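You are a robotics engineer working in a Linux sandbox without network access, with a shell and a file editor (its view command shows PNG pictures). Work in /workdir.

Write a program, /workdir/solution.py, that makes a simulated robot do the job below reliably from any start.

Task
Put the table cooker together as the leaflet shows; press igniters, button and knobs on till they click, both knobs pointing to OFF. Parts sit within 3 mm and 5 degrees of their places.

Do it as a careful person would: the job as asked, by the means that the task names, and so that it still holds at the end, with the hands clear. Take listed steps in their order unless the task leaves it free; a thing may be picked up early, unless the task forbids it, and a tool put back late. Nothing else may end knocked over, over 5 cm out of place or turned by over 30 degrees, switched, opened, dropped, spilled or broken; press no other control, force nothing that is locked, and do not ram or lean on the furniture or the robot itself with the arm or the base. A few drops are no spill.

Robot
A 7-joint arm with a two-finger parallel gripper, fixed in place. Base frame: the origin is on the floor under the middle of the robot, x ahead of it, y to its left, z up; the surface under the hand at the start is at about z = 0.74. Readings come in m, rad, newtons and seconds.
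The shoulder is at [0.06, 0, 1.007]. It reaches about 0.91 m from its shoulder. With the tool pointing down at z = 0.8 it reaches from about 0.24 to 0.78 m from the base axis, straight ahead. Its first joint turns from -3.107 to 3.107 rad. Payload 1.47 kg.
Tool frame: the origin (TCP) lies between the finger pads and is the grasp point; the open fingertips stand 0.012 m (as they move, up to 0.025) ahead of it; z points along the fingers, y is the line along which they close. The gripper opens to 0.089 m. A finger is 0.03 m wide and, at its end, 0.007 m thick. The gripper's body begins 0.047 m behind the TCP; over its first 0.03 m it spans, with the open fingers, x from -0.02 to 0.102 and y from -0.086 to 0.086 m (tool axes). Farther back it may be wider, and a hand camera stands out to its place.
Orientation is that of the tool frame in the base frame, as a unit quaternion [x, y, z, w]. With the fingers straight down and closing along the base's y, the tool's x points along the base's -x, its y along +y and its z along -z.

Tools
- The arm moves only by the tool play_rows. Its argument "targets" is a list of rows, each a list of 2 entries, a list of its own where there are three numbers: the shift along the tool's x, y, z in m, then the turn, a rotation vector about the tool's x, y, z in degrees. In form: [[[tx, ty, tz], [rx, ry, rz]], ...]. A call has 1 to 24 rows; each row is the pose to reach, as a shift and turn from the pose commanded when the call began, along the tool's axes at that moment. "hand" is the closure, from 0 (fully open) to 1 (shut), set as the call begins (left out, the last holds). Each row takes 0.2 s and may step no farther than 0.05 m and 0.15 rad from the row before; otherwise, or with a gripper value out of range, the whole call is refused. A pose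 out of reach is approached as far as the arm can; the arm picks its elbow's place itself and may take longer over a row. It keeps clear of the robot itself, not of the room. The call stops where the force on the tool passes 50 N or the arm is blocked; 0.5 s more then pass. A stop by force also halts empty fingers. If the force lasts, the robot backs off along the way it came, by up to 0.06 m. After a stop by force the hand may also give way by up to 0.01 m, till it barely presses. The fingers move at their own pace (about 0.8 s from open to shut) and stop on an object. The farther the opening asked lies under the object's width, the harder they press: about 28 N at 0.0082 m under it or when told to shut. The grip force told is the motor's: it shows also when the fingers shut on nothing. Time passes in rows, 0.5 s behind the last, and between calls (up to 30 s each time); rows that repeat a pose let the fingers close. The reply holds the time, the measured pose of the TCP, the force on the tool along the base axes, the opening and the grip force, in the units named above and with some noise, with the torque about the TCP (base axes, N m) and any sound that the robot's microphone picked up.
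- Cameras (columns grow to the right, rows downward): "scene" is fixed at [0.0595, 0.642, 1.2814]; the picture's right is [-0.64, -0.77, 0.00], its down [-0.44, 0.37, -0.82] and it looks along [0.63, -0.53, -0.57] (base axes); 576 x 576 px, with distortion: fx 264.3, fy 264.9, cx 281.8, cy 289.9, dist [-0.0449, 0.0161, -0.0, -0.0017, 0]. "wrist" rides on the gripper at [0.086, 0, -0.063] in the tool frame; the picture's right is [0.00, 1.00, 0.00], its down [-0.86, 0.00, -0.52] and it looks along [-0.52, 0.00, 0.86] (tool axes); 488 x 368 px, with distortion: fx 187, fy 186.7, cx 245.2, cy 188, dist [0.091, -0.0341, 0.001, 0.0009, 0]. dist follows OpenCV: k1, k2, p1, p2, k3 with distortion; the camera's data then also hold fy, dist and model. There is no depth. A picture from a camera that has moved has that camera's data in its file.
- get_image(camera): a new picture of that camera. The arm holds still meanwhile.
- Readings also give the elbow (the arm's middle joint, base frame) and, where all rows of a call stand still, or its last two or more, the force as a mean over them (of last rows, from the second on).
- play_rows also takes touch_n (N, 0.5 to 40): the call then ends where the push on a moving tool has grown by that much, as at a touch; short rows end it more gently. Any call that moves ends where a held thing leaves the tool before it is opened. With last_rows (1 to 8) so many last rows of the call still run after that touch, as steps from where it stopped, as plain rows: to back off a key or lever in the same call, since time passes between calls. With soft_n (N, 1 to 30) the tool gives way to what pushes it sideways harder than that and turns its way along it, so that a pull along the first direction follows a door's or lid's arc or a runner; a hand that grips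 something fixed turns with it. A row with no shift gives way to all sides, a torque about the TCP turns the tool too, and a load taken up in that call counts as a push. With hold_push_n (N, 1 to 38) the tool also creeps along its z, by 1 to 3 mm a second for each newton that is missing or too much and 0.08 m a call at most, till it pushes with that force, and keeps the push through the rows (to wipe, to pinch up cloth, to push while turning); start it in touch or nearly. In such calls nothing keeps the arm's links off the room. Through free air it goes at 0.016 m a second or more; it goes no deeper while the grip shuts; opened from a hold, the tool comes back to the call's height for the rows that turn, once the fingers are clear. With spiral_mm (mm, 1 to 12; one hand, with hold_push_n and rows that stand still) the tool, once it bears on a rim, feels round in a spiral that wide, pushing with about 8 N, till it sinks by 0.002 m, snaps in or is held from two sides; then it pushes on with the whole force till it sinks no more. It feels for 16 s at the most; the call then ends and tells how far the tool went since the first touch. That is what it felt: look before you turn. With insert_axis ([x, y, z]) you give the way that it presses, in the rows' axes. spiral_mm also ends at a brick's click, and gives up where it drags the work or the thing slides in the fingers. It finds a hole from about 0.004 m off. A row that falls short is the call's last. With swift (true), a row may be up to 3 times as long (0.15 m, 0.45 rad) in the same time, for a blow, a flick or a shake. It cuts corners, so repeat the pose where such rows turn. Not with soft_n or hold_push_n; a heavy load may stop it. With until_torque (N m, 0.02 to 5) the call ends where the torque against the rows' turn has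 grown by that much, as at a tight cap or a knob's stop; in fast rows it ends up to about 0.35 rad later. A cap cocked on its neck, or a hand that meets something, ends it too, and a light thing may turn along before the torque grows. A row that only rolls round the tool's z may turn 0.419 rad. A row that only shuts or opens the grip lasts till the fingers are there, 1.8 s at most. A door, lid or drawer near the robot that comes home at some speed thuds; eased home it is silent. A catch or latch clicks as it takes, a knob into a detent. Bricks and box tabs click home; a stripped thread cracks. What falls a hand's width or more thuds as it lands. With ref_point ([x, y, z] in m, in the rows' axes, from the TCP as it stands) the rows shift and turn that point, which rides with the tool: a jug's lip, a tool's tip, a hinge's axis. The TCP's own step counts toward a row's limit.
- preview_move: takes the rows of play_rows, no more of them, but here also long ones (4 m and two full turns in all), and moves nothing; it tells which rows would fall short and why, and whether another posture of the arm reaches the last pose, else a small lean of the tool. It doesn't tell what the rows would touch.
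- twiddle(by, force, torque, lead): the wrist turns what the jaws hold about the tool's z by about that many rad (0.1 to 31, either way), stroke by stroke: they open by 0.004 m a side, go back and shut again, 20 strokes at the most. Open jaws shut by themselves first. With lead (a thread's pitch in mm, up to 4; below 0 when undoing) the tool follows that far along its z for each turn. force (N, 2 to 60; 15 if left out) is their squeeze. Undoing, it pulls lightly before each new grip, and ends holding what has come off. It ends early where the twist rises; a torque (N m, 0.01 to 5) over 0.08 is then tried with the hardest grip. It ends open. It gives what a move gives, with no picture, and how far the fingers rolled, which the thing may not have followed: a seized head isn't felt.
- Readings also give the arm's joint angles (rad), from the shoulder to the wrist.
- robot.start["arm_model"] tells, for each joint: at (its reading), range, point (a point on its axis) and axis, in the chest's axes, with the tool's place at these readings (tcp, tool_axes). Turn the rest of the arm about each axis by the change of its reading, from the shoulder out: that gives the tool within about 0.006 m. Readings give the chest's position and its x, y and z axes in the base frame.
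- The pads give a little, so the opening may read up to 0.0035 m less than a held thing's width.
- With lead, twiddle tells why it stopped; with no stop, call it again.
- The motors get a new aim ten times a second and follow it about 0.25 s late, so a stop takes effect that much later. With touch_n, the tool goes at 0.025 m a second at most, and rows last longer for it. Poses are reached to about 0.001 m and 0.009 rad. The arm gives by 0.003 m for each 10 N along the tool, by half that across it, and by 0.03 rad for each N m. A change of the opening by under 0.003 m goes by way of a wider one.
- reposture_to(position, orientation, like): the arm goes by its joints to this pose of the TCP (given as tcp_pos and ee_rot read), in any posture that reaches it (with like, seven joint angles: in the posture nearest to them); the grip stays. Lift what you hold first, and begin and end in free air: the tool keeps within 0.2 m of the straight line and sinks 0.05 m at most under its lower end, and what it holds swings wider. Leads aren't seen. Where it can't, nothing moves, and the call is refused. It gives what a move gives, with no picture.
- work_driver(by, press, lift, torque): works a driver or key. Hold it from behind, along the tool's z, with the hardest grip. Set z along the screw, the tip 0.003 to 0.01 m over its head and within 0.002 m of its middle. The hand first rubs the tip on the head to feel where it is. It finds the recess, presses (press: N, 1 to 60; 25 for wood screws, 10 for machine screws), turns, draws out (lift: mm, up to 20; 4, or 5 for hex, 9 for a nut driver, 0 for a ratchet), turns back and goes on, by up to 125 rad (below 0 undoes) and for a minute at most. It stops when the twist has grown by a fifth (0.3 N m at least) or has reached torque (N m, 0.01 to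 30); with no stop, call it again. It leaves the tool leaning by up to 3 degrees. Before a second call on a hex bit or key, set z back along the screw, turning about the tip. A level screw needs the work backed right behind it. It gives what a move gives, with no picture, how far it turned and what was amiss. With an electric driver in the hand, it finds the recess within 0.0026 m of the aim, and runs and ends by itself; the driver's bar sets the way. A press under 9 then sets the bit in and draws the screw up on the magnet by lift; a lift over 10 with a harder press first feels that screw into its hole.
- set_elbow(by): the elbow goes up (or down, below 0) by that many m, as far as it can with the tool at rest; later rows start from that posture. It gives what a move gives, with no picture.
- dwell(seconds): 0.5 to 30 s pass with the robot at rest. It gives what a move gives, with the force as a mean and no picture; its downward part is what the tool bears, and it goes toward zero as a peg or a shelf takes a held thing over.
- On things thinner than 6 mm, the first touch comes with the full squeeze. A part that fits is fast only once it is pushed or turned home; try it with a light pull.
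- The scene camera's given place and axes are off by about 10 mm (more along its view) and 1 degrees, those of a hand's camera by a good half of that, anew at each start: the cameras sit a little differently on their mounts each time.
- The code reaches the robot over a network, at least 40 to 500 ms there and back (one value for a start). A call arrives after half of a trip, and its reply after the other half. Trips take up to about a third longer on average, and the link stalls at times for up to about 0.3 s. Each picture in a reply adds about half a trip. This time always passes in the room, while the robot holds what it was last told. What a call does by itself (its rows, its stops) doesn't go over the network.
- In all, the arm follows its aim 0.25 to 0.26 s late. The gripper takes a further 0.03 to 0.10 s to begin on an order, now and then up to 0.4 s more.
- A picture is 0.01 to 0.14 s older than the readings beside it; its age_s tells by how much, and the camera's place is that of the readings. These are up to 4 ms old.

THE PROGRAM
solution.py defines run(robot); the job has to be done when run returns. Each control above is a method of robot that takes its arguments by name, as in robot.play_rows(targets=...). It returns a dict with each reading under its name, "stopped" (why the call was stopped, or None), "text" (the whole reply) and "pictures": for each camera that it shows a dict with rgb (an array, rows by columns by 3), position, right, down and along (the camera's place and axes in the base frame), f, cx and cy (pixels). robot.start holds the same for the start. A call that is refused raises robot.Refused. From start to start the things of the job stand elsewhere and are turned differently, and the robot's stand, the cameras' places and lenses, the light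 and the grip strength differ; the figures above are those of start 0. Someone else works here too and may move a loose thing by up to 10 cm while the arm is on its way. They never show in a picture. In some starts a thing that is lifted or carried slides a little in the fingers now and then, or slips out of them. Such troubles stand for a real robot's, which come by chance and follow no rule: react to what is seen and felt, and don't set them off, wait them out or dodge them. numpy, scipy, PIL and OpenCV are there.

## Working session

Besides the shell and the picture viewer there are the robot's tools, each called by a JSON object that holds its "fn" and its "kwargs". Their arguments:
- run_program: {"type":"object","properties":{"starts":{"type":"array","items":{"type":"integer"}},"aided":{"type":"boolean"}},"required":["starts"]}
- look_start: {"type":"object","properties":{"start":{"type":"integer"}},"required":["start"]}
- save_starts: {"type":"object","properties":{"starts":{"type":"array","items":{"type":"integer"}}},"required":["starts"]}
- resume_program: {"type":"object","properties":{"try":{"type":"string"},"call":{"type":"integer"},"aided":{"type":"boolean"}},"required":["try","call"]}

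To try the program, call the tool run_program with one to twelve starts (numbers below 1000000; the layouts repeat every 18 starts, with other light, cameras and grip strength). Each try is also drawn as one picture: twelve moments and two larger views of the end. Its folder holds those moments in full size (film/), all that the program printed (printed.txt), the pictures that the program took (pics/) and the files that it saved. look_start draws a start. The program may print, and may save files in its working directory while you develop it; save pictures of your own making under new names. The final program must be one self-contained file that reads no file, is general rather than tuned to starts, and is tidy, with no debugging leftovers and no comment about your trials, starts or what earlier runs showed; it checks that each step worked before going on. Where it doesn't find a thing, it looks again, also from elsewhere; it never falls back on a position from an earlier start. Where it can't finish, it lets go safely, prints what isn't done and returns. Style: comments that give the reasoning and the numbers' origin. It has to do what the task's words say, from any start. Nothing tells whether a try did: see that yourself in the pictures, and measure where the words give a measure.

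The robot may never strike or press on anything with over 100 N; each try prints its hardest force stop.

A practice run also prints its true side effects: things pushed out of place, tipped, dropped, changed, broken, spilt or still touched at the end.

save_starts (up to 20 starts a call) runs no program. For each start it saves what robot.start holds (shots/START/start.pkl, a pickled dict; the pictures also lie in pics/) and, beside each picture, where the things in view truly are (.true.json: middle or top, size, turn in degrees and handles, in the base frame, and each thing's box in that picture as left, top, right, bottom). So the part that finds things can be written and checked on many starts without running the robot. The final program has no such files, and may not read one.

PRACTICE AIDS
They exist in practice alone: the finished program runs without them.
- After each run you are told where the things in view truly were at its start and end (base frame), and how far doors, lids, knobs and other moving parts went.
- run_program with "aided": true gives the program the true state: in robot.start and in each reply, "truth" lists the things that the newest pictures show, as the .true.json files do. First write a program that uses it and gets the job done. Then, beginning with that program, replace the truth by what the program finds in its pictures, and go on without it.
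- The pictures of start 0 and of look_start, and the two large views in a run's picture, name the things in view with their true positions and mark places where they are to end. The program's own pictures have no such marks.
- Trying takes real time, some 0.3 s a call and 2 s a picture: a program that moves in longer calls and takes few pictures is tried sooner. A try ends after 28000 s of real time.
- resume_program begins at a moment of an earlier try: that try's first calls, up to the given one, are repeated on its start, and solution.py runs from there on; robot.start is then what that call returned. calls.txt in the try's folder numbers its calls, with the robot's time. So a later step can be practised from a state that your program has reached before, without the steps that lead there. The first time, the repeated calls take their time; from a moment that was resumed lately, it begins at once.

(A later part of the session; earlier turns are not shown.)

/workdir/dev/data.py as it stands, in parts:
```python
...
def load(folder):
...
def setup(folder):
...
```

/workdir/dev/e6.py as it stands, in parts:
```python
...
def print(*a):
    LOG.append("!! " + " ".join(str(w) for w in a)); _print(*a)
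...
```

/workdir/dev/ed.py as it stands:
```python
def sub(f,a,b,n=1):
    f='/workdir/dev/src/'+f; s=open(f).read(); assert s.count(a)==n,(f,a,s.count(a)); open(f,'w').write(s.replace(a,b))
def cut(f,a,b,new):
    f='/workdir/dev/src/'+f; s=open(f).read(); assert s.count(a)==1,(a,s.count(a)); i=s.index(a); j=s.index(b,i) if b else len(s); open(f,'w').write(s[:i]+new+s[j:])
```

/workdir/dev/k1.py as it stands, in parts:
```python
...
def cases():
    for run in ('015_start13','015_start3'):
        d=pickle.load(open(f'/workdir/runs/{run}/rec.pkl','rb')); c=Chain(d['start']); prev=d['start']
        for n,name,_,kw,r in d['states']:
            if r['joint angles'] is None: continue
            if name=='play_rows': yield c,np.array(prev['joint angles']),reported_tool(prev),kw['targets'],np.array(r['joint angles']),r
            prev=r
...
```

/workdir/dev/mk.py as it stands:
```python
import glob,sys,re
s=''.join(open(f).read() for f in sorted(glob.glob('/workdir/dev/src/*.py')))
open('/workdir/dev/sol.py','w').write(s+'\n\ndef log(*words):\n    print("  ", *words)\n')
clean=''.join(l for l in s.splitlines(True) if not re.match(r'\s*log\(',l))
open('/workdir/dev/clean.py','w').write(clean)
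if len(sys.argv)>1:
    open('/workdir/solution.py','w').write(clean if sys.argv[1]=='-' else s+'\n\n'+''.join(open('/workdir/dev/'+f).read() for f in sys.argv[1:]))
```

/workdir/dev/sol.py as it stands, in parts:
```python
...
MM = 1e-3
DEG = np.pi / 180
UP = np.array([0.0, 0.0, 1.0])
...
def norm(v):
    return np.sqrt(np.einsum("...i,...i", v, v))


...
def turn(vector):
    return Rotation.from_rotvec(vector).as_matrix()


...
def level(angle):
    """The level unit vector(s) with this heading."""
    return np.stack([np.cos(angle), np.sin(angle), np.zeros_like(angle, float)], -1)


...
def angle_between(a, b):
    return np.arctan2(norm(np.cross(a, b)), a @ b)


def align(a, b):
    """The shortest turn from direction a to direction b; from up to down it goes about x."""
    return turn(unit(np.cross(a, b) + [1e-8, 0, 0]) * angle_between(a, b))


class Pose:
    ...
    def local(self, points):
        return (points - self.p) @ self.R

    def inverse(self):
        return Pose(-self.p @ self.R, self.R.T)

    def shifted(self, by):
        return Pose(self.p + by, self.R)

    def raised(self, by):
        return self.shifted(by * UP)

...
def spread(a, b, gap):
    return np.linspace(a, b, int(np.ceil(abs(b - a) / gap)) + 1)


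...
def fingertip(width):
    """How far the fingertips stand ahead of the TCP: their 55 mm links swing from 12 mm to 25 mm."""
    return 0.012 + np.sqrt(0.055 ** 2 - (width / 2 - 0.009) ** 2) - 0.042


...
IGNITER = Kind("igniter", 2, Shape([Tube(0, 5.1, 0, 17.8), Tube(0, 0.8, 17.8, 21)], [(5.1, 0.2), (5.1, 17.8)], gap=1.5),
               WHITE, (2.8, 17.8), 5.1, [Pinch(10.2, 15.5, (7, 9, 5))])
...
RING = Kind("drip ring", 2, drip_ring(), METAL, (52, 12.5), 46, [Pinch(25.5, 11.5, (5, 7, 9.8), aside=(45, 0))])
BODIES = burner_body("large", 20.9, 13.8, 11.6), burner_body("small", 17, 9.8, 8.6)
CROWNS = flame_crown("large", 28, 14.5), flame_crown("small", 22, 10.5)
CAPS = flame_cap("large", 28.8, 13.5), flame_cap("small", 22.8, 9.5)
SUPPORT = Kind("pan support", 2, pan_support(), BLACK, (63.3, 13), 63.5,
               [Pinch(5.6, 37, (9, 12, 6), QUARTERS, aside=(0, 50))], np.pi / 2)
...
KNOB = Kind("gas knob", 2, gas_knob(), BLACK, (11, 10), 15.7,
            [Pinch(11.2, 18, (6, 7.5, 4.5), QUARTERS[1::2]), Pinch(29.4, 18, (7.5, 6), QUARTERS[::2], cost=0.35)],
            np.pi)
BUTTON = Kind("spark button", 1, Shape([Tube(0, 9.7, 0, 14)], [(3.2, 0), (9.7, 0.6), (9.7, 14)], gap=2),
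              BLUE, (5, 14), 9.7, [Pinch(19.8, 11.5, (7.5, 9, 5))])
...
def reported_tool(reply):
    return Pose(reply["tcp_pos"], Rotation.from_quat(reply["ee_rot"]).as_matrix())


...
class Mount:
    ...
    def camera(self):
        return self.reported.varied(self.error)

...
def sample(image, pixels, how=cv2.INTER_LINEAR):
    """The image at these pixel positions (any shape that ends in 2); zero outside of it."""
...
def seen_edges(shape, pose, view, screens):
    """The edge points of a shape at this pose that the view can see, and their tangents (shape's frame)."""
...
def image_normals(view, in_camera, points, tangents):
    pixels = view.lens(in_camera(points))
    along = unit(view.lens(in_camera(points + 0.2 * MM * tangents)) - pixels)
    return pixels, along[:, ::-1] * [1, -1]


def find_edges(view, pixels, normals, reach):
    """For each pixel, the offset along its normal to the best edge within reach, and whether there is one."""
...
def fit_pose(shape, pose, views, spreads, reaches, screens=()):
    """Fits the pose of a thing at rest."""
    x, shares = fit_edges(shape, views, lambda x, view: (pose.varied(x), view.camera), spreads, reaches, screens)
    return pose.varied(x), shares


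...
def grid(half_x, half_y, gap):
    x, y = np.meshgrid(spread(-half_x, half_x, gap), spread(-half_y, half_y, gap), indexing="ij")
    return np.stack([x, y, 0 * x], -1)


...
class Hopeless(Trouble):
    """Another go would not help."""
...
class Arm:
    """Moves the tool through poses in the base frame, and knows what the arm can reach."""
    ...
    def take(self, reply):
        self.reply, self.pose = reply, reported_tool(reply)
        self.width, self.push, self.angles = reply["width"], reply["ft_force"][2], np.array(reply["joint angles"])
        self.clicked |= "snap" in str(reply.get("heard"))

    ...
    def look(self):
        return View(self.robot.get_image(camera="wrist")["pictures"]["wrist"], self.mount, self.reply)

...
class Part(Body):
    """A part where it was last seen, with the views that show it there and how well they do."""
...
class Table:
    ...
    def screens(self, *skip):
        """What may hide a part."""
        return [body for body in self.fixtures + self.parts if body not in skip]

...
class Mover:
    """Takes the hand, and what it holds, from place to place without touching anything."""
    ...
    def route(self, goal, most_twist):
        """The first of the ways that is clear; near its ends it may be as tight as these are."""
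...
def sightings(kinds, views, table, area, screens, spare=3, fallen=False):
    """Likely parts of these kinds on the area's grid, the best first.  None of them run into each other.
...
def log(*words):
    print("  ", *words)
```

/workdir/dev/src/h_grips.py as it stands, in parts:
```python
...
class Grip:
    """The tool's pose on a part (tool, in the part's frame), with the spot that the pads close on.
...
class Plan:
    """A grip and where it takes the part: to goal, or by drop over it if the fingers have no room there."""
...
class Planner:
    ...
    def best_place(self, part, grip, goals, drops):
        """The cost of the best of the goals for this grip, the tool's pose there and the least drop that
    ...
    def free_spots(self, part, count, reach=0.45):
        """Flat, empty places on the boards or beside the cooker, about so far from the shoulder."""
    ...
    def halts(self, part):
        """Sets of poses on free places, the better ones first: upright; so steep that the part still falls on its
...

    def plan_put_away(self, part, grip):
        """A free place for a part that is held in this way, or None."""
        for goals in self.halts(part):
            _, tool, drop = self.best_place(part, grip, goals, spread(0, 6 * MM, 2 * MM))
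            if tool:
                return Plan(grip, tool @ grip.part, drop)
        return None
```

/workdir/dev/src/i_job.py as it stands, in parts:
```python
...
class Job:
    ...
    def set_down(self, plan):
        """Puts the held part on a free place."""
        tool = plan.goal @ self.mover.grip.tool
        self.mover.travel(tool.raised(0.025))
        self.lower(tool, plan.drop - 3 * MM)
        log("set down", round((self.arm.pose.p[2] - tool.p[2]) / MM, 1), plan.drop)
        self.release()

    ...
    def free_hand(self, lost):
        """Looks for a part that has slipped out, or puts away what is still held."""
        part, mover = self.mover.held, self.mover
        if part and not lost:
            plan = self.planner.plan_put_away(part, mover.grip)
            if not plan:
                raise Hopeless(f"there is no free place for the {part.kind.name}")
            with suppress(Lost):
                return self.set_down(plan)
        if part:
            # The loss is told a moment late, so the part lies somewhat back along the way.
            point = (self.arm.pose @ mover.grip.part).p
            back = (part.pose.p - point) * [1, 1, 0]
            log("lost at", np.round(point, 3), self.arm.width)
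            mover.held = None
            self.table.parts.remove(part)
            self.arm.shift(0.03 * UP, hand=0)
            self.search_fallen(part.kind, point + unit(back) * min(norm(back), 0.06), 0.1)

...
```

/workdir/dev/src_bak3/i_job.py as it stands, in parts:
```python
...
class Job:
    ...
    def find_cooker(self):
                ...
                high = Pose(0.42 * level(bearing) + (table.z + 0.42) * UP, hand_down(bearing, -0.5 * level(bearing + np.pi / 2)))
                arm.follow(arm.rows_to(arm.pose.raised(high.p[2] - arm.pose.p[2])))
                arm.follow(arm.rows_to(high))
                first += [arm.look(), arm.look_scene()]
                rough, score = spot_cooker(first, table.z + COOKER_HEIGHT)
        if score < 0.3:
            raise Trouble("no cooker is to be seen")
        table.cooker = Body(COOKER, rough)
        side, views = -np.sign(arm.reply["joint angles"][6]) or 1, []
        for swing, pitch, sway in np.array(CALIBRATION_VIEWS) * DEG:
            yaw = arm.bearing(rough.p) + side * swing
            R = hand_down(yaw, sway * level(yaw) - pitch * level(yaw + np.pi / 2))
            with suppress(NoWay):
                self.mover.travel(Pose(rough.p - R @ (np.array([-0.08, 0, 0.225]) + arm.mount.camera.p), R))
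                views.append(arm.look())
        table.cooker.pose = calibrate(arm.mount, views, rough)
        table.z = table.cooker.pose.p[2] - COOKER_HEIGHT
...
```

{"fn": "run_program", "kwargs": {"starts": [158,147,133,146,140,131], "aided": true}}

```text
start 158: the program ran to its end; ended at 765 s after 414 calls; force stops 0; side effects: none; picture: runs/032_start158/film.png
truly, at the start (base frame, m): table cooker middle [0.455, 0.134, 0.774], turned -90.0 degrees; drip ring middle [0.54, 0.499, 0.754], turned -90.0 degrees; large burner body middle [0.683, 0.392, 0.753], turned -27.0 degrees; large flame crown middle [0.663, 0.516, 0.746], turned 71.0 degrees; large flame cap middle [0.49, 0.363, 0.754], turned -25.0 degrees; pan support middle [0.31, 0.582, 0.765], turned -153.0 degrees; drip ring middle [0.62, -0.28, 0.753], turned 95.0 degrees; small burner body middle [0.689, -0.171, 0.753], turned -105.0 degrees; small flame crown middle [0.369, -0.173, 0.754], turned 36.0 degrees; small flame cap middle [0.57, -0.122, 0.754], turned 28.0 degrees; pan support middle [0.392, -0.297, 0.769], turned -83.0 degrees; igniter middle [0.28, 0.11, 0.75], turned 112.0 degrees; gas knob middle [0.571, 0.39, 0.759], turned 64.0 degrees; igniter middle [0.258, -0.193, 0.75], turned 143.0 degrees; gas knob middle [0.275, -0.041, 0.756], turned -12.0 degrees; spark button middle [0.325, -0.089, 0.755], turned 14.0 degrees
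truly, at the end (base frame, m): table cooker middle [0.425, 0.14, 0.774], turned -90.0 degrees; drip ring middle [0.54, 0.499, 0.754], turned -90.0 degrees; large burner body middle [0.441, 0.225, 0.799], turned -2.0 degrees; large flame crown middle [0.44, 0.226, 0.814], turned 101.0 degrees; large flame cap middle [0.441, 0.226, 0.82], turned -35.0 degrees; pan support middle [0.31, 0.582, 0.765], turned -153.0 degrees; drip ring middle [0.62, -0.28, 0.753], turned 95.0 degrees; small burner body middle [0.441, 0.056, 0.799], turned -6.0 degrees; small flame crown middle [0.442, 0.056, 0.814], turned 81.0 degrees; small flame cap middle [0.442, 0.056, 0.82], turned -22.0 degrees; pan support middle [0.392, -0.297, 0.769], turned -83.0 degrees; gas knob middle [0.571, 0.39, 0.759], turned 64.0 degrees; igniter middle [0.258, -0.193, 0.75], turned 143.0 degrees; gas knob middle [0.275, -0.041, 0.756], turned -12.0 degrees; spark button middle [0.325, -0.089, 0.755], turned 14.0 degrees; yellow prep board middle [0.445, -0.181, 0.747], turned -90.0 degrees
large burner body: it slipped out of the fingers
large burner body: the fingers met something on their way down
small burner body: it slipped out of the fingers
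The cooker is assembled.
calls 414 time 764.5 973 cpu 96

start 147: the program ran to its end; ended at 721 s after 400 calls; force stops 0; side effects: none; picture: runs/032_start147/film.png
truly, at the start (base frame, m): table cooker middle [0.333, 0.381, 0.774], turned -45.0 degrees; drip ring middle [0.192, 0.73, 0.754], turned 31.0 degrees; large burner body middle [0.13, 0.353, 0.753], turned 22.0 degrees; large flame crown middle [0.139, 0.603, 0.754], turned -80.0 degrees; large flame cap middle [0.078, 0.527, 0.754], turned 71.0 degrees; pan support middle [-0.07, 0.632, 0.765], turned 28.0 degrees; drip ring middle [0.691, 0.163, 0.754], turned -90.0 degrees; small burner body middle [0.656, 0.305, 0.759], turned 92.0 degrees; small flame crown middle [0.556, 0.245, 0.754], turned 91.0 degrees; small flame cap middle [0.263, 0.202, 0.746], turned -180.0 degrees; pan support middle [0.539, 0.005, 0.765], turned -97.0 degrees; gas knob middle [0.05, 0.429, 0.759], turned 27.0 degrees; gas knob middle [0.47, 0.207, 0.759], turned -82.0 degrees; spark button middle [0.329, 0.109, 0.747], turned 58.0 degrees; yellow prep board middle [0.549, 0.151, 0.747], turned -45.0 degrees
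truly, at the end (base frame, m): table cooker middle [0.333, 0.381, 0.774], turned -45.0 degrees; drip ring middle [0.192, 0.73, 0.754], turned 31.0 degrees; large burner body middle [0.283, 0.452, 0.799], turned 7.0 degrees; large flame crown middle [0.283, 0.452, 0.814], turned -99.0 degrees; large flame cap middle [0.283, 0.452, 0.82], turned 80.0 degrees; pan support middle [-0.07, 0.632, 0.765], turned 28.0 degrees; drip ring middle [0.691, 0.163, 0.754], turned -90.0 degrees; small burner body middle [0.404, 0.332, 0.799], turned -136.0 degrees; small flame crown middle [0.404, 0.332, 0.814], turned 106.0 degrees; small flame cap middle [0.404, 0.332, 0.82], turned -22.0 degrees; pan support middle [0.539, 0.005, 0.765], turned -97.0 degrees; gas knob middle [0.05, 0.429, 0.759], turned 27.0 degrees; gas knob middle [0.47, 0.207, 0.759], turned -82.0 degrees; spark button middle [0.329, 0.109, 0.747], turned 58.0 degrees; yellow prep board middle [0.549, 0.151, 0.747], turned -45.0 degrees; table cooker leaflet middle [0.52, 0.61, 0.873], turned -46.0 degrees
small burner body: there is no clear way for the arm
large flame crown: there is no clear way for the arm
small flame cap: there is no clear way for the arm
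The cooker is assembled.
calls 400 time 720.7 929 cpu 77

start 133: the program ran to its end; ended at 738 s after 413 calls; force stops 0; side effects: none; picture: runs/032_start133/film.png
truly, at the start (base frame, m): table cooker middle [0.368, 0.416, 0.774], turned -45.0 degrees; drip ring middle [0.11, 0.746, 0.754], turned -174.0 degrees; large burner body middle [0.149, 0.341, 0.753], turned 153.0 degrees; large flame crown middle [0.219, 0.621, 0.754], turned -151.0 degrees; large flame cap middle [0.117, 0.523, 0.754], turned 135.0 degrees; pan support middle [-0.02, 0.597, 0.765], turned 35.0 degrees; drip ring middle [0.745, 0.159, 0.754], turned 146.0 degrees; small burner body middle [0.721, 0.38, 0.753], turned 55.0 degrees; small flame crown middle [0.343, 0.204, 0.746], turned -125.0 degrees; small flame cap middle [0.482, 0.195, 0.754], turned 46.0 degrees; pan support middle [0.581, 0.053, 0.769], turned 67.0 degrees; gas knob middle [0.065, 0.44, 0.755], turned 32.0 degrees; igniter middle [0.239, 0.301, 0.75], turned -61.0 degrees; gas knob middle [0.558, 0.296, 0.759], turned 172.0 degrees; spark button middle [0.3, 0.244, 0.747], turned 166.0 degrees; yellow prep board middle [0.584, 0.187, 0.747], turned -45.0 degrees
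truly, at the end (base frame, m): table cooker middle [0.368, 0.416, 0.774], turned -45.0 degrees; drip ring middle [0.11, 0.746, 0.754], turned -174.0 degrees; large burner body middle [0.319, 0.487, 0.799], turned 136.0 degrees; large flame crown middle [0.319, 0.487, 0.814], turned -1.0 degrees; large flame cap middle [0.319, 0.487, 0.82], turned 111.0 degrees; pan support middle [-0.02, 0.597, 0.765], turned 35.0 degrees; drip ring middle [0.745, 0.159, 0.754], turned 146.0 degrees; small burner body middle [0.439, 0.367, 0.799], turned 179.0 degrees; small flame crown middle [0.439, 0.367, 0.814], turned -110.0 degrees; small flame cap middle [0.362, 0.41, 0.806], turned 47.0 degrees; pan support middle [0.581, 0.053, 0.769], turned 67.0 degrees; igniter middle [0.099, 0.412, 0.75], turned -87.0 degrees; gas knob middle [0.065, 0.44, 0.755], turned 32.0 degrees; gas knob middle [0.558, 0.296, 0.759], turned 172.0 degrees; spark button middle [0.3, 0.244, 0.747], turned 166.0 degrees; table cooker leaflet middle [0.563, 0.626, 0.873], turned -42.0 degrees
small flame cap: there is no clear way for the arm
small flame cap: the arm fell short of its aim
small flame cap: there is no clear way for the arm
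small flame cap: there is no clear way for the arm
small flame cap: there is no clear way for the arm
GAVE UP small flame cap 5 attempts at the small flame cap have failed
The cooker is assembled.
calls 398 time 737.6 971 cpu 91

start 146: the program ran to its end; ended at 976 s after 489 calls; force stops 0; side effects: none; picture: runs/032_start146/film.png
truly, at the start (base frame, m): table cooker middle [0.455, 0.134, 0.774], turned -90.0 degrees; drip ring middle [0.565, 0.591, 0.753], turned 148.0 degrees; large burner body middle [0.52, 0.439, 0.761], turned 94.0 degrees; large flame crown middle [0.722, 0.377, 0.746], turned -92.0 degrees; large flame cap middle [0.444, 0.397, 0.754], turned -36.0 degrees; pan support middle [0.333, 0.553, 0.769], turned 21.0 degrees; drip ring middle [0.596, -0.221, 0.754], turned -127.0 degrees; small burner body middle [0.379, -0.081, 0.761], turned 158.0 degrees; small flame crown middle [0.286, 0.212, 0.746], turned 95.0 degrees; small flame cap middle [0.286, -0.023, 0.746], turned 126.0 degrees; pan support middle [0.405, -0.267, 0.769], turned 71.0 degrees; gas knob middle [0.248, 0.405, 0.751], turned 81.0 degrees; igniter middle [0.408, -0.145, 0.758], turned -113.0 degrees; gas knob middle [0.271, 0.085, 0.751], turned -160.0 degrees; spark button middle [0.484, -0.119, 0.755], turned 100.0 degrees; yellow prep board middle [0.439, -0.185, 0.747], turned -90.0 degrees
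truly, at the end (base frame, m): table cooker middle [0.455, 0.134, 0.774], turned -90.0 degrees; drip ring middle [0.565, 0.591, 0.753], turned 148.0 degrees; large burner body middle [0.469, 0.219, 0.799], turned 78.0 degrees; large flame crown middle [0.469, 0.22, 0.814], turned -45.0 degrees; large flame cap middle [0.469, 0.22, 0.82], turned 73.0 degrees; pan support middle [0.333, 0.553, 0.769], turned 21.0 degrees; drip ring middle [0.596, -0.221, 0.754], turned -127.0 degrees; small burner body middle [0.469, 0.049, 0.799], turned 176.0 degrees; small flame crown middle [0.469, 0.049, 0.814], turned 79.0 degrees; small flame cap middle [0.469, 0.049, 0.82], turned 83.0 degrees; pan support middle [0.405, -0.267, 0.769], turned 71.0 degrees; gas knob middle [0.248, 0.405, 0.751], turned 81.0 degrees; igniter middle [0.408, -0.145, 0.758], turned -113.0 degrees; gas knob middle [0.271, 0.085, 0.751], turned -160.0 degrees; spark button middle [0.484, -0.119, 0.755], turned 100.0 degrees; table cooker leaflet middle [0.74, 0.095, 0.873], turned -87.0 degrees
The cooker is assembled.
calls 486 time 976.4 1255 cpu 108

start 140: the program ran to its end; ended at 769 s after 364 calls; force stops 0; side effects: none; picture: runs/032_start140/film.png
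truly, at the start (base frame, m): table cooker middle [0.455, 0.134, 0.774], turned -90.0 degrees; drip ring middle [0.54, 0.499, 0.754], turned -90.0 degrees; large burner body middle [0.683, 0.392, 0.753], turned -27.0 degrees; large flame crown middle [0.663, 0.516, 0.746], turned 71.0 degrees; large flame cap middle [0.49, 0.363, 0.754], turned -25.0 degrees; pan support middle [0.31, 0.582, 0.765], turned -153.0 degrees; drip ring middle [0.62, -0.28, 0.753], turned 95.0 degrees; small burner body middle [0.689, -0.171, 0.753], turned -105.0 degrees; small flame crown middle [0.369, -0.173, 0.754], turned 36.0 degrees; small flame cap middle [0.57, -0.122, 0.754], turned 28.0 degrees; pan support middle [0.392, -0.297, 0.769], turned -83.0 degrees; igniter middle [0.28, 0.11, 0.75], turned 112.0 degrees; gas knob middle [0.571, 0.39, 0.759], turned 64.0 degrees; igniter middle [0.258, -0.193, 0.75], turned 143.0 degrees; gas knob middle [0.275, -0.041, 0.756], turned -12.0 degrees; spark button middle [0.325, -0.089, 0.755], turned 14.0 degrees
truly, at the end (base frame, m): table cooker middle [0.455, 0.134, 0.774], turned -90.0 degrees; drip ring middle [0.54, 0.499, 0.754], turned -90.0 degrees; large burner body middle [0.47, 0.22, 0.799], turned -28.0 degrees; large flame crown middle [0.471, 0.22, 0.814], turned 86.0 degrees; large flame cap middle [0.47, 0.219, 0.82], turned 6.0 degrees; pan support middle [0.31, 0.582, 0.765], turned -153.0 degrees; drip ring middle [0.62, -0.28, 0.753], turned 95.0 degrees; small burner body middle [0.471, 0.049, 0.799], turned -16.0 degrees; small flame crown middle [0.471, 0.05, 0.814], turned 66.0 degrees; small flame cap middle [0.443, 0.136, 0.806], turned 164.0 degrees; pan support middle [0.392, -0.297, 0.769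], turned -83.0 degrees; igniter middle [0.28, 0.11, 0.75], turned 112.0 degrees; gas knob middle [0.571, 0.39, 0.759], turned 64.0 degrees; igniter middle [0.258, -0.193, 0.75], turned 143.0 degrees; gas knob middle [0.275, -0.041, 0.756], turned -12.0 degrees; spark button middle [0.325, -0.089, 0.755], turned 14.0 degrees
small flame cap: there is no clear way for the arm
small flame cap: there is no clear way for the arm
small flame cap: there is no clear way for the arm
small flame cap: there is no clear way for the arm
small flame cap: there is no clear way for the arm
GAVE UP small flame cap 5 attempts at the small flame cap have failed
The cooker is assembled.
calls 364 time 768.7 992 cpu 90

start 131: the program ran to its end; ended at 1070 s after 520 calls; force stops 0; side effects: none; picture: runs/032_start131/film.png
truly, at the start (base frame, m): table cooker middle [0.505, 0.134, 0.774], turned -90.0 degrees; drip ring middle [0.567, 0.607, 0.752], turned 164.0 degrees; large burner body middle [0.609, 0.408, 0.761], turned -60.0 degrees; large flame crown middle [0.353, 0.57, 0.754], turned -2.0 degrees; large flame cap middle [0.623, 0.485, 0.754], turned -178.0 degrees; pan support middle [0.341, 0.422, 0.769], turned -51.0 degrees; drip ring middle [0.68, -0.232, 0.753], turned 75.0 degrees; small burner body middle [0.543, -0.122, 0.761], turned 129.0 degrees; small flame crown middle [0.562, -0.29, 0.754], turned 21.0 degrees; small flame cap middle [0.467, -0.096, 0.754], turned -90.0 degrees; pan support middle [0.444, -0.314, 0.765], turned 85.0 degrees; igniter middle [0.36, 0.163, 0.75], turned 78.0 degrees; gas knob middle [0.315, 0.214, 0.751], turned 111.0 degrees; igniter middle [0.576, -0.212, 0.758], turned 57.0 degrees; gas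 knob middle [0.322, 0.08, 0.751], turned -127.0 degrees; spark button middle [0.357, -0.004, 0.747], turned 166.0 degrees
truly, at the end (base frame, m): table cooker middle [0.505, 0.134, 0.774], turned -90.0 degrees; drip ring middle [0.567, 0.607, 0.752], turned 164.0 degrees; large burner body middle [0.521, 0.219, 0.799], turned -60.0 degrees; large flame crown middle [0.52, 0.22, 0.814], turned 15.0 degrees; large flame cap middle [0.519, 0.22, 0.82], turned -23.0 degrees; pan support middle [0.341, 0.422, 0.769], turned -51.0 degrees; drip ring middle [0.68, -0.232, 0.753], turned 75.0 degrees; small burner body middle [0.52, 0.049, 0.799], turned 135.0 degrees; small flame crown middle [0.52, 0.049, 0.814], turned 51.0 degrees; small flame cap middle [0.521, 0.049, 0.82], turned 38.0 degrees; pan support middle [0.444, -0.314, 0.765], turned 85.0 degrees; gas knob middle [0.315, 0.214, 0.751], turned 111.0 degrees; igniter middle [0.576, -0.212, 0.758], turned 57.0 degrees; gas knob middle [0.322, 0.08, 0.751], turned -127.0 degrees; spark button middle [0.357, -0.004, 0.747], turned 166.0 degrees; yellow prep board middle [0.495, -0.181, 0.747], turned -90.0 degrees
large flame cap: there is no clear way for the arm
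The cooker is assembled.
calls 520 time 1069.4 1368 cpu 111
```

```bash
cd /workdir/runs; f(){ sed -e 's/np.float64//g' -e 's/ burner//; s/ flame//' -e 's/roll.*//' -e 's/^\[\([0-9]*\) \(p[0-9]*\) t[0-9]*\]/\1 \2/' | cut -c1-110; }; sed -n 1,32p 032_start158/log.txt | f; grep "cooker" 032_start158/log.txt | f; for s in 158 147 133 146 140 131; do echo == $s; grep -E "FLIP|TRUTH|halt|direct|!!|heard|stop:" 032_start$s/log.txt | f | sed -E 's/^[0-9]+ //; s/\[\(\[[^]]*\], ([0-9]+), [-0-9.]*\)\]/T\1/; s/ R [0-9.]+//; s/TRUTH //; s/small /s/; s/large /l/; s/there is no clear way for the arm/noway/' | tr '\n' '|'; echo; done
```

```text
33 p15 large body direct R 0.79 tilt 0 lean 20 20 
35 p16 hover [-0.2  0.1  0.1] 0 0.67 0.6 3
41 p16 grip 40.7 41.8 [ 0.6 -0.3 -0.3] [0.4, 0.4, -0.8]
44 p16 stop: stopped in row 7: the held thing left the tool; the commanded pose is now the measured one
44 p16 TRUTH [([0.705, 0.365, 0.753], 0, -31.0)]
!! large body: it slipped out of the fingers
44 p16 lost at [0.574 0.303 0.827] 0.0
51 p19 fallen [([0.705, 0.365, 0.753], 0, 117, (0.65))]
51 p19 large body direct R 0.79 tilt 0 lean 20 20 
54 p20 hover [-0.1 -0.  -0. ] 0 0.65 0.61 3
60 p20 short by [  0.4  -0.6 -17.8] stopped in row 6: the force on the tool changed by as much as was asked; t
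68 p23 TRUTH [([0.705, 0.365, 0.753], 0, -31.0)]
!! large body: the fingers met something on their way down
68 p23 large body direct R 0.79 tilt 0 lean 40 40 
71 p24 hover [-0.5  0.2  0. ] 0 0.69 0.69 3
75 p24 grip 42.1 41.8 [-0.1  0.1  1.8] [-0.2, -0.8, 1.1]
79 p25 in hand [0.8  0.65] [0.4 0.2 0.6] [-0.  -0.8 -0. ] 0.7
79 p25 cooker [-1.   0.7 -0. ] 0.03
85 p28 in hand [0.82 0.64] [1.4 0.1 0.2] [-0.3 -1.3 -0.2] 1.3
85 p28 cooker [-0.4 -0.3  0. ] 0.9
90 p28 over [-0.5  0.6 -0.5] [ 0.1 -0.2 -0.1]
91 p28 touch 14.9 drop 0.0 False
92 p28 spiral [-2.1  0.9 -1.3] False stopped in row 4: it sank and bears again, or is held from t
93 p28 centred [-1.3  0.2 -1.4]
97 p29 seated [ 0.5 -0.1  0. ] [ 0.  0. -0.] [0.83 0.83 0.83] 
97 p29 TRUTH [([0.441, 0.225, 0.799], 0, -2.0)]
99 p30 hover [0.5 0.5 0. ] 0 0.55 0.62 2
103 p30 grip 34.1 34.0 [-0.2  0.5 -0.2] [0.7, -0.7, 1.0]
108 p31 in hand [0.57 0.42] [-1.   0.1  0. ] [-0.3  0.1  0.2] 1.0
110 p31 set down 0.4 0.0015
120 p34 fallen [([0.689, -0.177, 0.756], 90, 178, (0.58))]
120 p34 FLIP small body 90 [([0.688, -0.177, 0.757], 90, -92.0)]
79 p25 cooker [-1.   0.7 -0. ] 0.03
85 p28 cooker [-0.4 -0.3  0. ] 0.9
151 p43 cooker [-0.1 -0.1  0. ] 0.9
175 p46 cooker [-0.1  0.   0. ] 0.97
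200 p49 cooker [-0.  -0.1  0. ] 0.91
281 p65 cooker [ 0.1 -0.2  0. ] 0.87
390 p86 cooker [-0.4 -0.2  0. ] 0.91
407 p90 cooker [0.2 0.  0. ] 0.94
413 p93 cooker [-0.2  0.2  0. ] 0.9
!! The cooker is assembled.
== 158
p15 lbody direct tilt 0 lean 20 20 |p16 stop: stopped in row 7: the held thing left the tool; the commanded pose is now the measured one|p16 T0|!! lbody: it slipped out of the fingers|p19 lbody direct tilt 0 lean 20 20 |p23 T0|!! lbody: the fingers met something on their way down|p23 lbody direct tilt 0 lean 40 40 |p29 T0|p34 FLIP sbody 90 T90|p37 FLIP seen T90|p37 FLIP no plan sbody|p37 sbody halt tilt 90 lean 30 60 |p38 stop: stopped in row 8: the held thing left the tool; the commanded pose is now the measured one|p38 T15|!! sbody: it slipped out of the fingers|p41 sbody direct tilt 15 lean 15 0 |p44 T0|p44 lcrown direct tilt 0 lean 30 30 |p47 T0|p47 FLIP no plan scrown|p47 scrown direct tilt 0 lean 0 0 |p50 T0|p55 FLIP lcap 106 T180|p58 lcap halt tilt 179 lean 63 44 |p60 T0|p63 lcap direct tilt 0 lean 0 0 |p66 T0|p71 FLIP scap 106 T180|p74 scap halt tilt 178 lean 48 42 |p76 T90|p79 scap halt tilt 90 lean 30 60 |p81 T0|p84 scap direct tilt 4 lean 6 10 |p87 T0|!! The cooker is assembled.|
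== 147
p15 lbody direct tilt 0 lean 0 0 |p18 T0|!! sbody: noway|p22 sbody direct tilt 0 lean 0 0 |p25 T0|!! lcrown: noway|p29 lcrown direct tilt 0 lean 0 0 |p32 T0|p32 FLIP no plan scrown|p32 scrown direct tilt 0 lean 0 0 |p35 T0|p40 FLIP lcap 106 T180|p43 lcap halt tilt 179 lean 64 44 |p45 T25|p48 lcap direct tilt 25 lean 25 0 |p51 T0|p56 FLIP scap 106 T180|p59 scap halt tilt 177 lean 46 43 |p60 T180|!! scap: noway|p63 scap halt tilt 90 lean 30 60 |p65 T0|p68 scap direct tilt 1 lean 1 0 |p71 T0|!! The cooker is assembled.|
== 133
p15 lbody direct tilt 0 lean 0 0 |p18 T0|p23 FLIP sbody 90 T90|p26 FLIP seen T90|p26 FLIP no plan sbody|p26 sbody halt tilt 90 lean 30 60 |p28 T0|p31 sbody direct tilt 0 lean 0 0 |p34 T0|p39 FLIP lcrown 106 T180|p42 lcrown halt tilt 177 lean 29 60 |p44 T90|p47 lcrown halt tilt 90 lean 0 34 |p49 T0|p52 lcrown direct tilt 0 lean 0 0 |p55 T0|p55 FLIP no plan scrown|p55 scrown direct tilt 0 lean 0 0 |p58 T0|p63 FLIP lcap 106 T180|p66 lcap halt tilt 179 lean 65 44 |p68 T0|p71 lcap direct tilt 1 lean 1 0 |p74 T0|!! scap: noway|!! scap: the arm fell short of its aim|!! scap: noway|!! scap: noway|!! scap: noway|!! GAVE UP scap 5 attempts at the small flame cap have failed|!! The cooker is assembled.|
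== 146
p15 lbody direct tilt 0 lean 0 0 |p18 T0|p23 FLIP sbody 90 T90|p26 FLIP seen T90|p26 FLIP no plan sbody|p26 sbody halt tilt 90 lean 30 60 |p28 T0|p31 sbody direct tilt 0 lean 0 0 |p34 T0|p39 FLIP lcrown 106 T180|p42 lcrown halt tilt 180 lean 40 50 |p44 T90|p47 lcrown halt tilt 90 lean 30 60 |p49 T0|p52 lcrown direct tilt 0 lean 0 0 |p55 T0|p55 FLIP no plan scrown|p55 scrown direct tilt 0 lean 0 0 |p58 T0|p63 FLIP lcap 106 T180|p66 lcap halt tilt 179 lean 63 44 |p68 T0|p71 lcap direct tilt 1 lean 1 0 |p74 T0|p79 FLIP scap 106 T180|p82 scap halt tilt 179 lean 48 42 |p84 T90|p87 scap halt tilt 90 lean 0 34 |p89 T0|p92 scap direct tilt 0 lean 0 0 |p95 T0|!! The cooker is assembled.|
== 140
p15 lbody direct tilt 0 lean 20 20 |p18 T0|p23 FLIP sbody 90 T90|p26 FLIP seen T90|p26 FLIP no plan sbody|p26 sbody halt tilt 90 lean 30 60 |p28 T0|p31 sbody direct tilt 0 lean 0 0 |p34 T0|p34 lcrown direct tilt 0 lean 30 30 |p37 T0|p37 FLIP no plan scrown|p37 scrown direct tilt 0 lean 0 0 |p40 T0|p45 FLIP lcap 106 T180|p48 lcap halt tilt 179 lean 31 60 |p50 T90|p53 lcap halt tilt 90 lean 40 50 |p55 T180|p58 lcap halt tilt 179 lean 57 53 |p60 T0|p63 lcap direct tilt 0 lean 0 0 |p66 T0|p71 FLIP scap 106 T180|p74 scap halt tilt 178 lean 39 50 |p75 T180|!! scap: noway|!! scap: noway|!! scap: noway|!! scap: noway|!! scap: noway|!! GAVE UP scap 5 attempts at the small flame cap have failed|!! The cooker is assembled.|
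== 131
p15 lbody direct tilt 0 lean 0 0 |p18 T0|p23 FLIP sbody 90 T90|p26 FLIP seen T90|p31 FLIP sbody 180 T180|p34 sbody halt tilt 180 lean 30 60 |p36 T90|p39 sbody halt tilt 90 lean 30 60 |p41 T0|p44 sbody direct tilt 0 lean 0 0 |p47 T0|p52 FLIP lcrown 106 T180|p55 lcrown halt tilt 179 lean 40 50 |p57 T90|p60 lcrown halt tilt 90 lean 30 60 |p62 T0|p65 lcrown direct tilt 0 lean 0 0 |p68 T0|p68 FLIP no plan scrown|p68 scrown direct tilt 0 lean 0 0 |p71 T0|p76 FLIP lcap 106 T180|p79 lcap halt tilt 180 lean 64 44 |p79 T180|!! lcap: noway|p79 lcap halt tilt 180 lean 64 44 |p81 T0|p84 lcap direct tilt 0 lean 0 0 |p87 T0|p92 FLIP scap 106 T180|p101 scap halt tilt 178 lean 48 42 |p103 T90|p106 scap halt tilt 90 lean 30 60 |p108 T0|p111 scap direct tilt 1 lean 1 0 |p114 T0|!! The cooker is assembled.|
```

```bash
cd /workdir/dev; export OMP_NUM_THREADS=1 OPENBLAS_NUM_THREADS=1
cat > /tmp/d5.py <<'EOF'
from data import *
d=pickle.load(open('/workdir/runs/032_start158/rec.pkl','rb'))
last={}
for i,T in d['truth']:
    for t in T:
        if t['name'] in('table cooker','table cooker leaflet') and last.get(t['name'])!=(t['centre'],t['yaw']):
            last[t['name']]=(t['centre'],t['yaw']); print(i,t['name'],t['centre'],t['yaw'])
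for s in d['states'][40:80]:
    if s[1]!='get_image': print(s[0],s[1][:4],s[2],np.round(s[4]['tcp_pos'],3),round(angle_between(reported_tool(s[4]).axis,-UP)/DEG),s[4]['ft_force'],(s[4]['stopped'] or '')[:20],s[4]['heard'] or '')
EOF
PYTHONPATH=.:$PYTHONPATH timeout 570 python3 /tmp/d5.py; cd ../runs; tail -22 032_start133/log.txt | cut -c1-200; tail -20 032_start140/log.txt | cut -c1-150
```

```text
0 table cooker [0.455, 0.134, 0.774] -90.0
0 table cooker leaflet [0.754, 0.114, 0.873] -85.0
16 table cooker [0.425, 0.14, 0.774] -90.0
19 table cooker leaflet [0.767, 0.122, 0.873] -89.0
20 table cooker leaflet [0.776, 0.118, 0.873] -91.0
20 table cooker leaflet [0.779, 0.117, 0.873] -92.0
24 table cooker leaflet [0.78, 0.116, 0.873] -92.0
41 play 1 [0.684 0.392 0.781] 20 [0.4, 0.4, -0.8]  
42 play 3 [0.684 0.392 0.795] 20 [1.1, 0.7, 0.0]  
43 play 2 [0.684 0.392 0.835] 20 [-0.2, 0.2, -0.1]  
44 play 11 [0.574 0.303 0.868] 21 [2.8, 0.5, 0.7] stopped in row 7: th 
45 play 1 [0.576 0.304 0.897] 20 [0.7, -0.1, 1.1]  
46 play 20 [0.617 0.373 0.879] 0 [0.1, -0.2, 0.9]  
48 play 12 [0.526 0.286 0.889] 15 [0.9, 0.1, -0.4]  
50 play 12 [0.606 0.352 0.9  ] 0 [-0.9, 0.2, -0.9]  
52 play 24 [0.579 0.252 0.863] 15 [0.3, -0.5, 0.6]  
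53 play 9 [0.704 0.365 0.836] 20 [-2.1, 0.2, 1.7]  
55 play 2 [0.706 0.364 0.81 ] 20 [0.2, 0.0, -0.2]  
56 play 1 [0.704 0.365 0.81 ] 20 [-0.1, 0.1, 0.2]  
57 play 1 [0.706 0.364 0.81 ] 20 [0.3, 0.5, 0.4]  
58 play 1 [0.704 0.366 0.81 ] 20 [-0.2, 0.8, 0.0]  
59 play 1 [0.705 0.364 0.81 ] 20 [-0.2, 0.6, 0.0]  
60 play 8 [0.704 0.366 0.798] 20 [0.3, -0.6, -0.5] stopped in row 6: th 
61 play 2 [0.703 0.366 0.851] 20 [0.6, -0.1, -0.4]  
62 play 24 [0.632 0.243 0.882] 30 [0.6, 0.3, 1.2]  
63 play 2 [0.631 0.244 0.862] 30 [-0.3, -0.6, 0.5]  
65 play 9 [0.607 0.314 0.892] 15 [-1.0, -0.6, 1.0]  
67 play 16 [0.605 0.428 0.85 ] 45 [-0.5, -0.8, -0.8]  
69 set_ 0 [0.605 0.427 0.85 ] 45 [-1.7, 0.1, -0.1]  
70 play 4 [0.7   0.369 0.835] 40 [-0.1, 0.2, -0.2]  
72 play 2 [0.699 0.369 0.81 ] 40 [-0.4, -1.1, 0.3]  
73 play 8 [0.699 0.367 0.783] 40 [-1.2, 0.8, 1.7]  
74 play 1 [0.699 0.368 0.781] 40 [-1.1, -0.9, 2.5]  
75 play 1 [0.7   0.368 0.779] 40 [-0.2, -0.8, 1.1]  
76 play 3 [0.7   0.369 0.794] 40 [0.4, -0.1, -0.5]  
77 play 2 [0.7   0.369 0.832] 40 [-0.6, -0.2, -1.3]  
78 play 12 [0.464 0.218 0.864] 40 [-0.2, -0.2, -1.2]  
80 play 3 [0.462 0.22  0.983] 40 [0.9, -0.2, -0.7]  
[368 p75 t685] untwist [ 0.  -0.5  1.   2.1 -2.6 -0.7  3. ]
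!! small flame cap: there is no clear way for the arm
[370 p75 t687] untwist [ 0.  -0.5  1.   2.1 -2.6 -0.7  3. ]
[371 p75 t688] untwist [ 0.  -0.5  1.   2.1 -2.6 -0.7  3. ]
[372 p75 t690] untwist [ 0.  -0.5  1.   2.1 -2.6 -0.7  3. ]
!! small flame cap: there is no clear way for the arm
!! GAVE UP small flame cap 5 attempts at the small flame cap have failed
[374 p75 t692] untwist [ 0.  -0.5  1.   2.1 -2.6 -0.7  3. ]
[375 p75 t693] untwist [ 0.  -0.5  1.   2.1 -2.6 -0.7  3. ]
[376 p75 t694] untwist [ 0.  -0.5  1.   2.1 -2.6 -0.7  3. ]
[384 p75 t711] untwist [-0.9 -0.5  1.4  2.  -2.6 -1.3  2.6]
[385 p75 t715] untwisted [ 0.9 -0.5  0.   2.4  0.   1.2 -0. ]
[391 p78 t725] cooker [-0.3 -0.4  0. ] 0.97
[391 p78 t725] review large burner body 0
[391 p78 t725] review large flame crown 0
[391 p78 t725] review large flame cap 3
[391 p78 t725] seated [ 0.3 -0.5  0.1] [ 0.  0. -0.] [0.71 0.7  0.67] 
[397 p81 t736] cooker [ 0.2 -0.1 -0. ] 0.96
[397 p81 t736] review small burner body 0
[397 p81 t736] review small flame crown 3
[397 p81 t736] seated [-0.4 -0.2  0.1] [-0. -0.  0.] [0.74 0.75 0.75] 
!! The cooker is assembled.
[340 p75 t715] grip 20.1 19.0 [-0.1  0.4 -1. ] [-1.3, 0.1, -0.1]
[342 p75 t718] TRUTH [([0.554, -0.141, 0.809], 180, 164.0)]
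!! small flame cap: there is no clear way for the arm
!! small flame cap: there is no clear way for the arm
!! small flame cap: there is no clear way for the arm
!! small flame cap: there is no clear way for the arm
!! small flame cap: there is no clear way for the arm
!! GAVE UP small flame cap 5 attempts at the small flame cap have failed
[352 p76 t747] untwist [-0.7 -0.7  0.8  2.4  0.5  1.4 -0.5]
[353 p76 t749] untwisted [ 0.3 -0.5  0.   2.4  0.   1.2  0. ]
[357 p78 t754] cooker [ 0.1 -0.   0. ] 0.97
[357 p78 t754] review large burner body 0
[357 p78 t754] review large flame crown 0
[357 p78 t754] review large flame cap 3
[357 p78 t754] seated [ 0.  -0.8  0. ] [ 0.  0. -0.] [0.65 0.68 0.69] 
[363 p81 t766] cooker [-0.6  0.2  0. ] 0.96
[363 p81 t766] review small burner body 0
[363 p81 t766] review small flame crown 3
[363 p81 t766] seated [ 1.  -0.   0.1] [-0. -0. -0.] [0.75 0.75 0.76] 
!! The cooker is assembled.
```

```bash
cd /workdir/dev; export OMP_NUM_THREADS=1 OPENBLAS_NUM_THREADS=1
cat > /tmp/p1.py <<'EOF'
from ed import *
cut('h_grips.py','    def plan_put_away(self, part, grip):',None,'''    def put_aways(self, part, grip):
        """Plans that take a held part to a free place: the usual ones first, then those that leave the hand
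        turned as it is."""
        held = self.arm.pose @ grip.part
        under = np.array([*held(part.shape.height / 2 * UP)[:2], held(part.shape.surface)[:, 2].min()])
        spots = sorted(self.free_spots(part, 12), key=lambda spot: norm(spot - under)) + [self.table.cooker.pose.p]
        for goals in itertools.chain(self.halts(part), ([held.shifted(spot - under)] for spot in spots)):
            _, tool, drop = self.best_place(part, grip, goals, spread(0, 6 * MM, 2 * MM))
            if tool:
                yield Plan(grip, tool @ grip.part, drop)
''')
sub('i_job.py','''        if part and not lost:
            plan = self.planner.plan_put_away(part, mover.grip)
            if not plan:
                raise Hopeless(f"there is no free place for the {part.kind.name}")
            with suppress(Lost):
                return self.set_down(plan)
''','''        if part and not lost:
            with suppress(Lost):
                for plan in self.planner.put_aways(part, mover.grip):
                    with suppress(NoWay):
                        return self.set_down(plan)
                raise Hopeless(f"there is no free place for the {part.kind.name}")
''')
EOF
PYTHONPATH=.:$PYTHONPATH python3 /tmp/p1.py; python3 mk.py
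grep -n -B6 -m1 "!! small flame cap" ../runs/032_start133/log.txt | cut -c1-160;  grep -n -A8 -m1 "!! small flame cap" ../runs/032_start133/log.txt | cut -c1-250
cat > /tmp/d6.py <<'EOF'
from data import *
np.set_printoptions(precision=2,suppress=True)
for s,call in ((140,342),(133,372)):
    d,mount,W,table,T=setup(f'/workdir/runs/032_start{s}')
    class R: start=d['start']
    arm=Arm(R); arm.mount=mount
    mover=Mover(arm,table); pl=Planner(mover)
    area = table.cooker.pose(grid(0.31, 0.56, 2.5 * MM) + [0.06, 0, -0.045])
    table.parts=[p for p in sightings([SUPPORT,RING,KNOB,BUTTON,IGNITER],W[6:15]+W[:6],table,area,table.screens()) if p.score>0.4]
    if s==133:
        for st in d['states']:
            if 346<st[0]<364: print(st[0],st[1][:6],st[2],np.array(st[4]['tcp_pos']),round(angle_between(reported_tool(st[4]).axis,-UP)/DEG),np.array(st[4]['joint angles']))
    arm.take([st for st in d['states'] if st[0]==call][0][4]); print(arm.angles,arm.pose.p,arm.pose.axis)
    kind=CAPS[1]; spot=arm.pose((fingertip(arm.width)-0.004)*UP)
    pose=Pose(spot+0.0015*UP,align(UP,-UP)) if s==140 else Pose(spot-0.0088*UP)
    part=Part(kind,pose); grip=Grip(pose.inverse()@arm.pose,pose.local(spot),arm.width); mover.held,mover.grip=part,grip
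    for plan in pl.put_aways(part,grip):
        try: mover.route((plan.goal@grip.tool).raised(0.025),np.inf); ok=True
        except NoWay: ok=False
        print(s,plan.goal.p,round(plan.goal.tilt/DEG),ok,flush=True)
EOF
PYTHONPATH=.:$PYTHONPATH timeout 570 python3 /tmp/d6.py
```

```text
103-[345 p74 t641] TRUTH [([0.319, 0.487, 0.82], 0, 111.0)]
104-[348 p75 t651] hover [-0.4 -0.  -0. ] 0 0.79 0.84 3
105-[353 p75 t658] grip 46.3 45.6 [-0.   0.1 -0.3] [1.1, -0.1, 0.7]
106-[357 p75 t666] untwist [-0.9 -0.6  1.4  1.9 -2.6 -1.4  2.5]
107-[358 p75 t669] untwist [-0.9 -0.6  1.3  1.9 -2.6 -1.5  2.5]
108-[359 p75 t670] untwist [-0.9 -0.6  1.3  1.9 -2.6 -1.5  2.5]
109:!! small flame cap: there is no clear way for the arm
109:!! small flame cap: there is no clear way for the arm
110-[360 p75 t673] short: ach, approached as far as the arm can: row 7 (row 7: the arm would meet the robot's body; short by 0.02 m and 0.07 rad) joints all
111-!! small flame cap: the arm fell short of its aim
112-[362 p75 t678] untwist [ 0.  -0.5  1.   2.1 -2.6 -0.7  3. ]
113-[363 p75 t679] untwist [ 0.  -0.5  1.   2.1 -2.6 -0.7  3. ]
114-[364 p75 t680] untwist [ 0.  -0.5  1.   2.1 -2.6 -0.7  3. ]
115-!! small flame cap: there is no clear way for the arm
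116-[366 p75 t683] untwist [ 0.  -0.5  1.   2.1 -2.6 -0.7  3. ]
117-[367 p75 t684] untwist [ 0.  -0.5  1.   2.1 -2.6 -0.7  3. ]
[-0.52  1.    0.49  1.01 -0.34  1.9   0.18] [ 0.56 -0.14  0.84] [-0.61  0.15 -0.78]
140 [0.31 0.41 0.77] 90 True
140 [ 0.54 -0.15  0.76] 180 True
140 [ 0.48 -0.15  0.76] 180 True
140 [ 0.5  -0.09  0.76] 180 True
140 [ 0.44 -0.21  0.76] 180 True
140 [ 0.42 -0.15  0.76] 180 True
140 [0.38 0.41 0.76] 180 True
140 [0.32 0.41 0.76] 180 True
140 [0.45 0.13 0.81] 180 True
347 play_r 2 [0.48 0.19 0.83] 64 [-1.32  1.24  1.28  2.76  0.04 -0.34 -1.6 ]Traceback (most recent call last):
  File "/tmp/d6.py", line 12, in <module>
    if 346<st[0]<364: print(st[0],st[1][:6],st[2],np.array(st[4]['tcp_pos']),round(angle_between(reported_tool(st[4]).axis,-UP)/DEG),np.array(st[4]['joint angles']))
                                                                                                 ~~~~~~~~~~~~~^^^^^^^
  File "/workdir/dev/sol.py", line 488, in reported_tool
    return Pose(reply["tcp_pos"], Rotation.from_quat(reply["ee_rot"]).as_matrix())
                                  ~~~~~~~~~~~~~~~~~~^^^^^^^^^^^^^^^^^
  File "scipy/spatial/transform/_rotation.pyx", line 1012, in scipy.spatial.transform._rotation.Rotation.from_quat
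  File "scipy/spatial/transform/_rotation.pyx", line 850, in scipy.spatial.transform._rotation.Rotation.__init__
ValueError: Expected `quat` to have shape (4,) or (N, 4), got ().
```

```bash
cd /workdir/dev; export OMP_NUM_THREADS=1 OPENBLAS_NUM_THREADS=1
sed -i 's/if 346<st\[0\]<364:/if 0:/; s/((140,342),(133,372))/((133,372),)/' /tmp/d6.py; PYTHONPATH=.:$PYTHONPATH timeout 270 python3 /tmp/d6.py &
cat > /tmp/d7.py <<'EOF'
from data import *
import re
def sharp(view,pixels,normals,slack):
    off,good=find_edges(view,pixels,normals,1.0)
    steps=np.array([-3,-2,-.5,.5,2,3])
    p=sample(view.tone,pixels[:,None]+(np.clip(off,-1,1)[:,None]+steps)[...,None]*normals[:,None],cv2.INTER_CUBIC)
    sl=norm(p[:,1::2]-p[:,::2])
    return (good&(abs(off)<slack))*np.clip((sl[:,1]-(sl[:,0]+sl[:,2])/2)/(2*view.grain),0,1)
for f in sorted(glob.glob('/workdir/runs/03[02]_start*')):
    L=open(f+'/log.txt').read().splitlines(); cases=[]; kind=None
    for l in L:
        for k in BODIES+CROWNS+CAPS:
            if k.name in l: kind=k
        m=re.search(r' p(\d+) t\d+\] (FLIP|TRUTH).*\[\(\[(.*?)\], 90, (.*?)\)',l)
        if m and kind in BODIES:
            p=int(m.group(1)); cases.append((kind,list(range(p-3,p)) if m.group(2)=='FLIP' else list(range(p,p+3)),np.array(eval(m.group(3))),L.index(l)))
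    if not cases: continue
    d,mount,W,table,T=setup(f); screens=table.screens()
    for kind,idx,mid,li in cases:
        l=[l for l in L if f' p{idx[-1]+1} ' in l and 'fallen' in l][0]; head=int(re.search(r'\], \d+, (-?\d+),',l).group(1))
        views=[W[i] for i in idx]; out=[]
        R=align(UP,level(head*DEG)); pose=Pose(mid-R[:,2]*0.0135,R)
        for k in range(2):
            pose,shares=fit_pose(kind.shape,pose,views,[0.004,0.004,0.0002,0.002,0.002,0.1],(3,2,1.5,1),screens)
            e=[];s=[]
            for v,sh in zip(views,shares):
                pts,tan,_=seen_edges(kind.shape,pose,v,screens); e.append(len(pts)*(sh[0]-0.3))
                s.append((sharp(v,*image_normals(v,v.camera.inverse()@pose,pts,tan),mount.slack)-0.2).sum())
            out.append((np.mean(e),np.mean(s)))
            pose=Pose(pose(0.0215*UP),pose.R@turn([np.pi,0,0]))
        print(f[-12:],kind.name[:5],idx[0],'plain %.1f %.1f  sharp %.1f %.1f'%(out[0][0],out[1][0],out[0][1],out[1][1]),flush=True)
EOF
PYTHONPATH=.:$PYTHONPATH timeout 570 python3 /tmp/d7.py | grep -v '^  '; wait
```

```text
[ 0.04 -0.5   1.01  2.06 -2.64 -0.75  3.03] [0.17 0.41 1.04] [ 0.33  0.5  -0.8 ]
133 [0.12 0.53 0.75] 0 True
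133 [0.12 0.48 0.75] 0 True
133 [0.12 0.53 0.75] 0 False
133 [0.06 0.5  0.75] 0 False
133 [0.14 0.59 0.75] 0 False
133 [0.44 0.12 0.75] 0 True
133 [0.48 0.16 0.75] 0 True
133 [0.53 0.21 0.75] 0 True
133 [0.58 0.21 0.75] 0 True
133 [0.48 0.08 0.75] 0 True
030_start134 large 17 plain 42.0 24.6  sharp 46.9 30.6
030_start134 large 20 plain 40.8 24.0  sharp 44.4 29.7
030_start134 large 33 plain 37.1 22.4  sharp 36.8 27.5
030_start141 large 17 plain 40.3 26.0  sharp 44.1 31.8
030_start141 large 20 plain 46.0 30.4  sharp 50.8 33.6
030_start141 large 33 plain 43.3 28.9  sharp 49.2 35.6
030_start152 large 17 plain 35.4 18.4  sharp 42.5 26.9
030_start152 large 20 plain 37.1 20.7  sharp 44.4 28.9
030_start152 large 33 plain 40.8 28.2  sharp 46.1 35.2
030_start158 large 24 plain 35.5 18.1  sharp 41.2 25.8
032_start131 small 20 plain 29.0 20.3  sharp 34.4 24.9
032_start131 small 23 plain 29.8 24.1  sharp 35.8 26.5
032_start131 small 36 plain 32.0 23.2  sharp 36.3 27.1
032_start133 small 20 plain 36.3 25.9  sharp 46.5 33.8
032_start133 small 23 plain 27.8 18.7  sharp 38.0 23.6
032_start140 small 20 plain 27.8 22.9  sharp 32.0 25.5
032_start140 small 23 plain 26.6 20.9  sharp 32.3 26.5
032_start146 small 20 plain 36.6 17.3  sharp 40.5 23.5
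032_start146 small 23 plain 36.7 22.6  sharp 40.7 27.9
032_start158 small 31 plain 26.8 21.3  sharp 32.2 23.7
032_start158 small 34 plain 24.4 18.1  sharp 30.7 22.8
```

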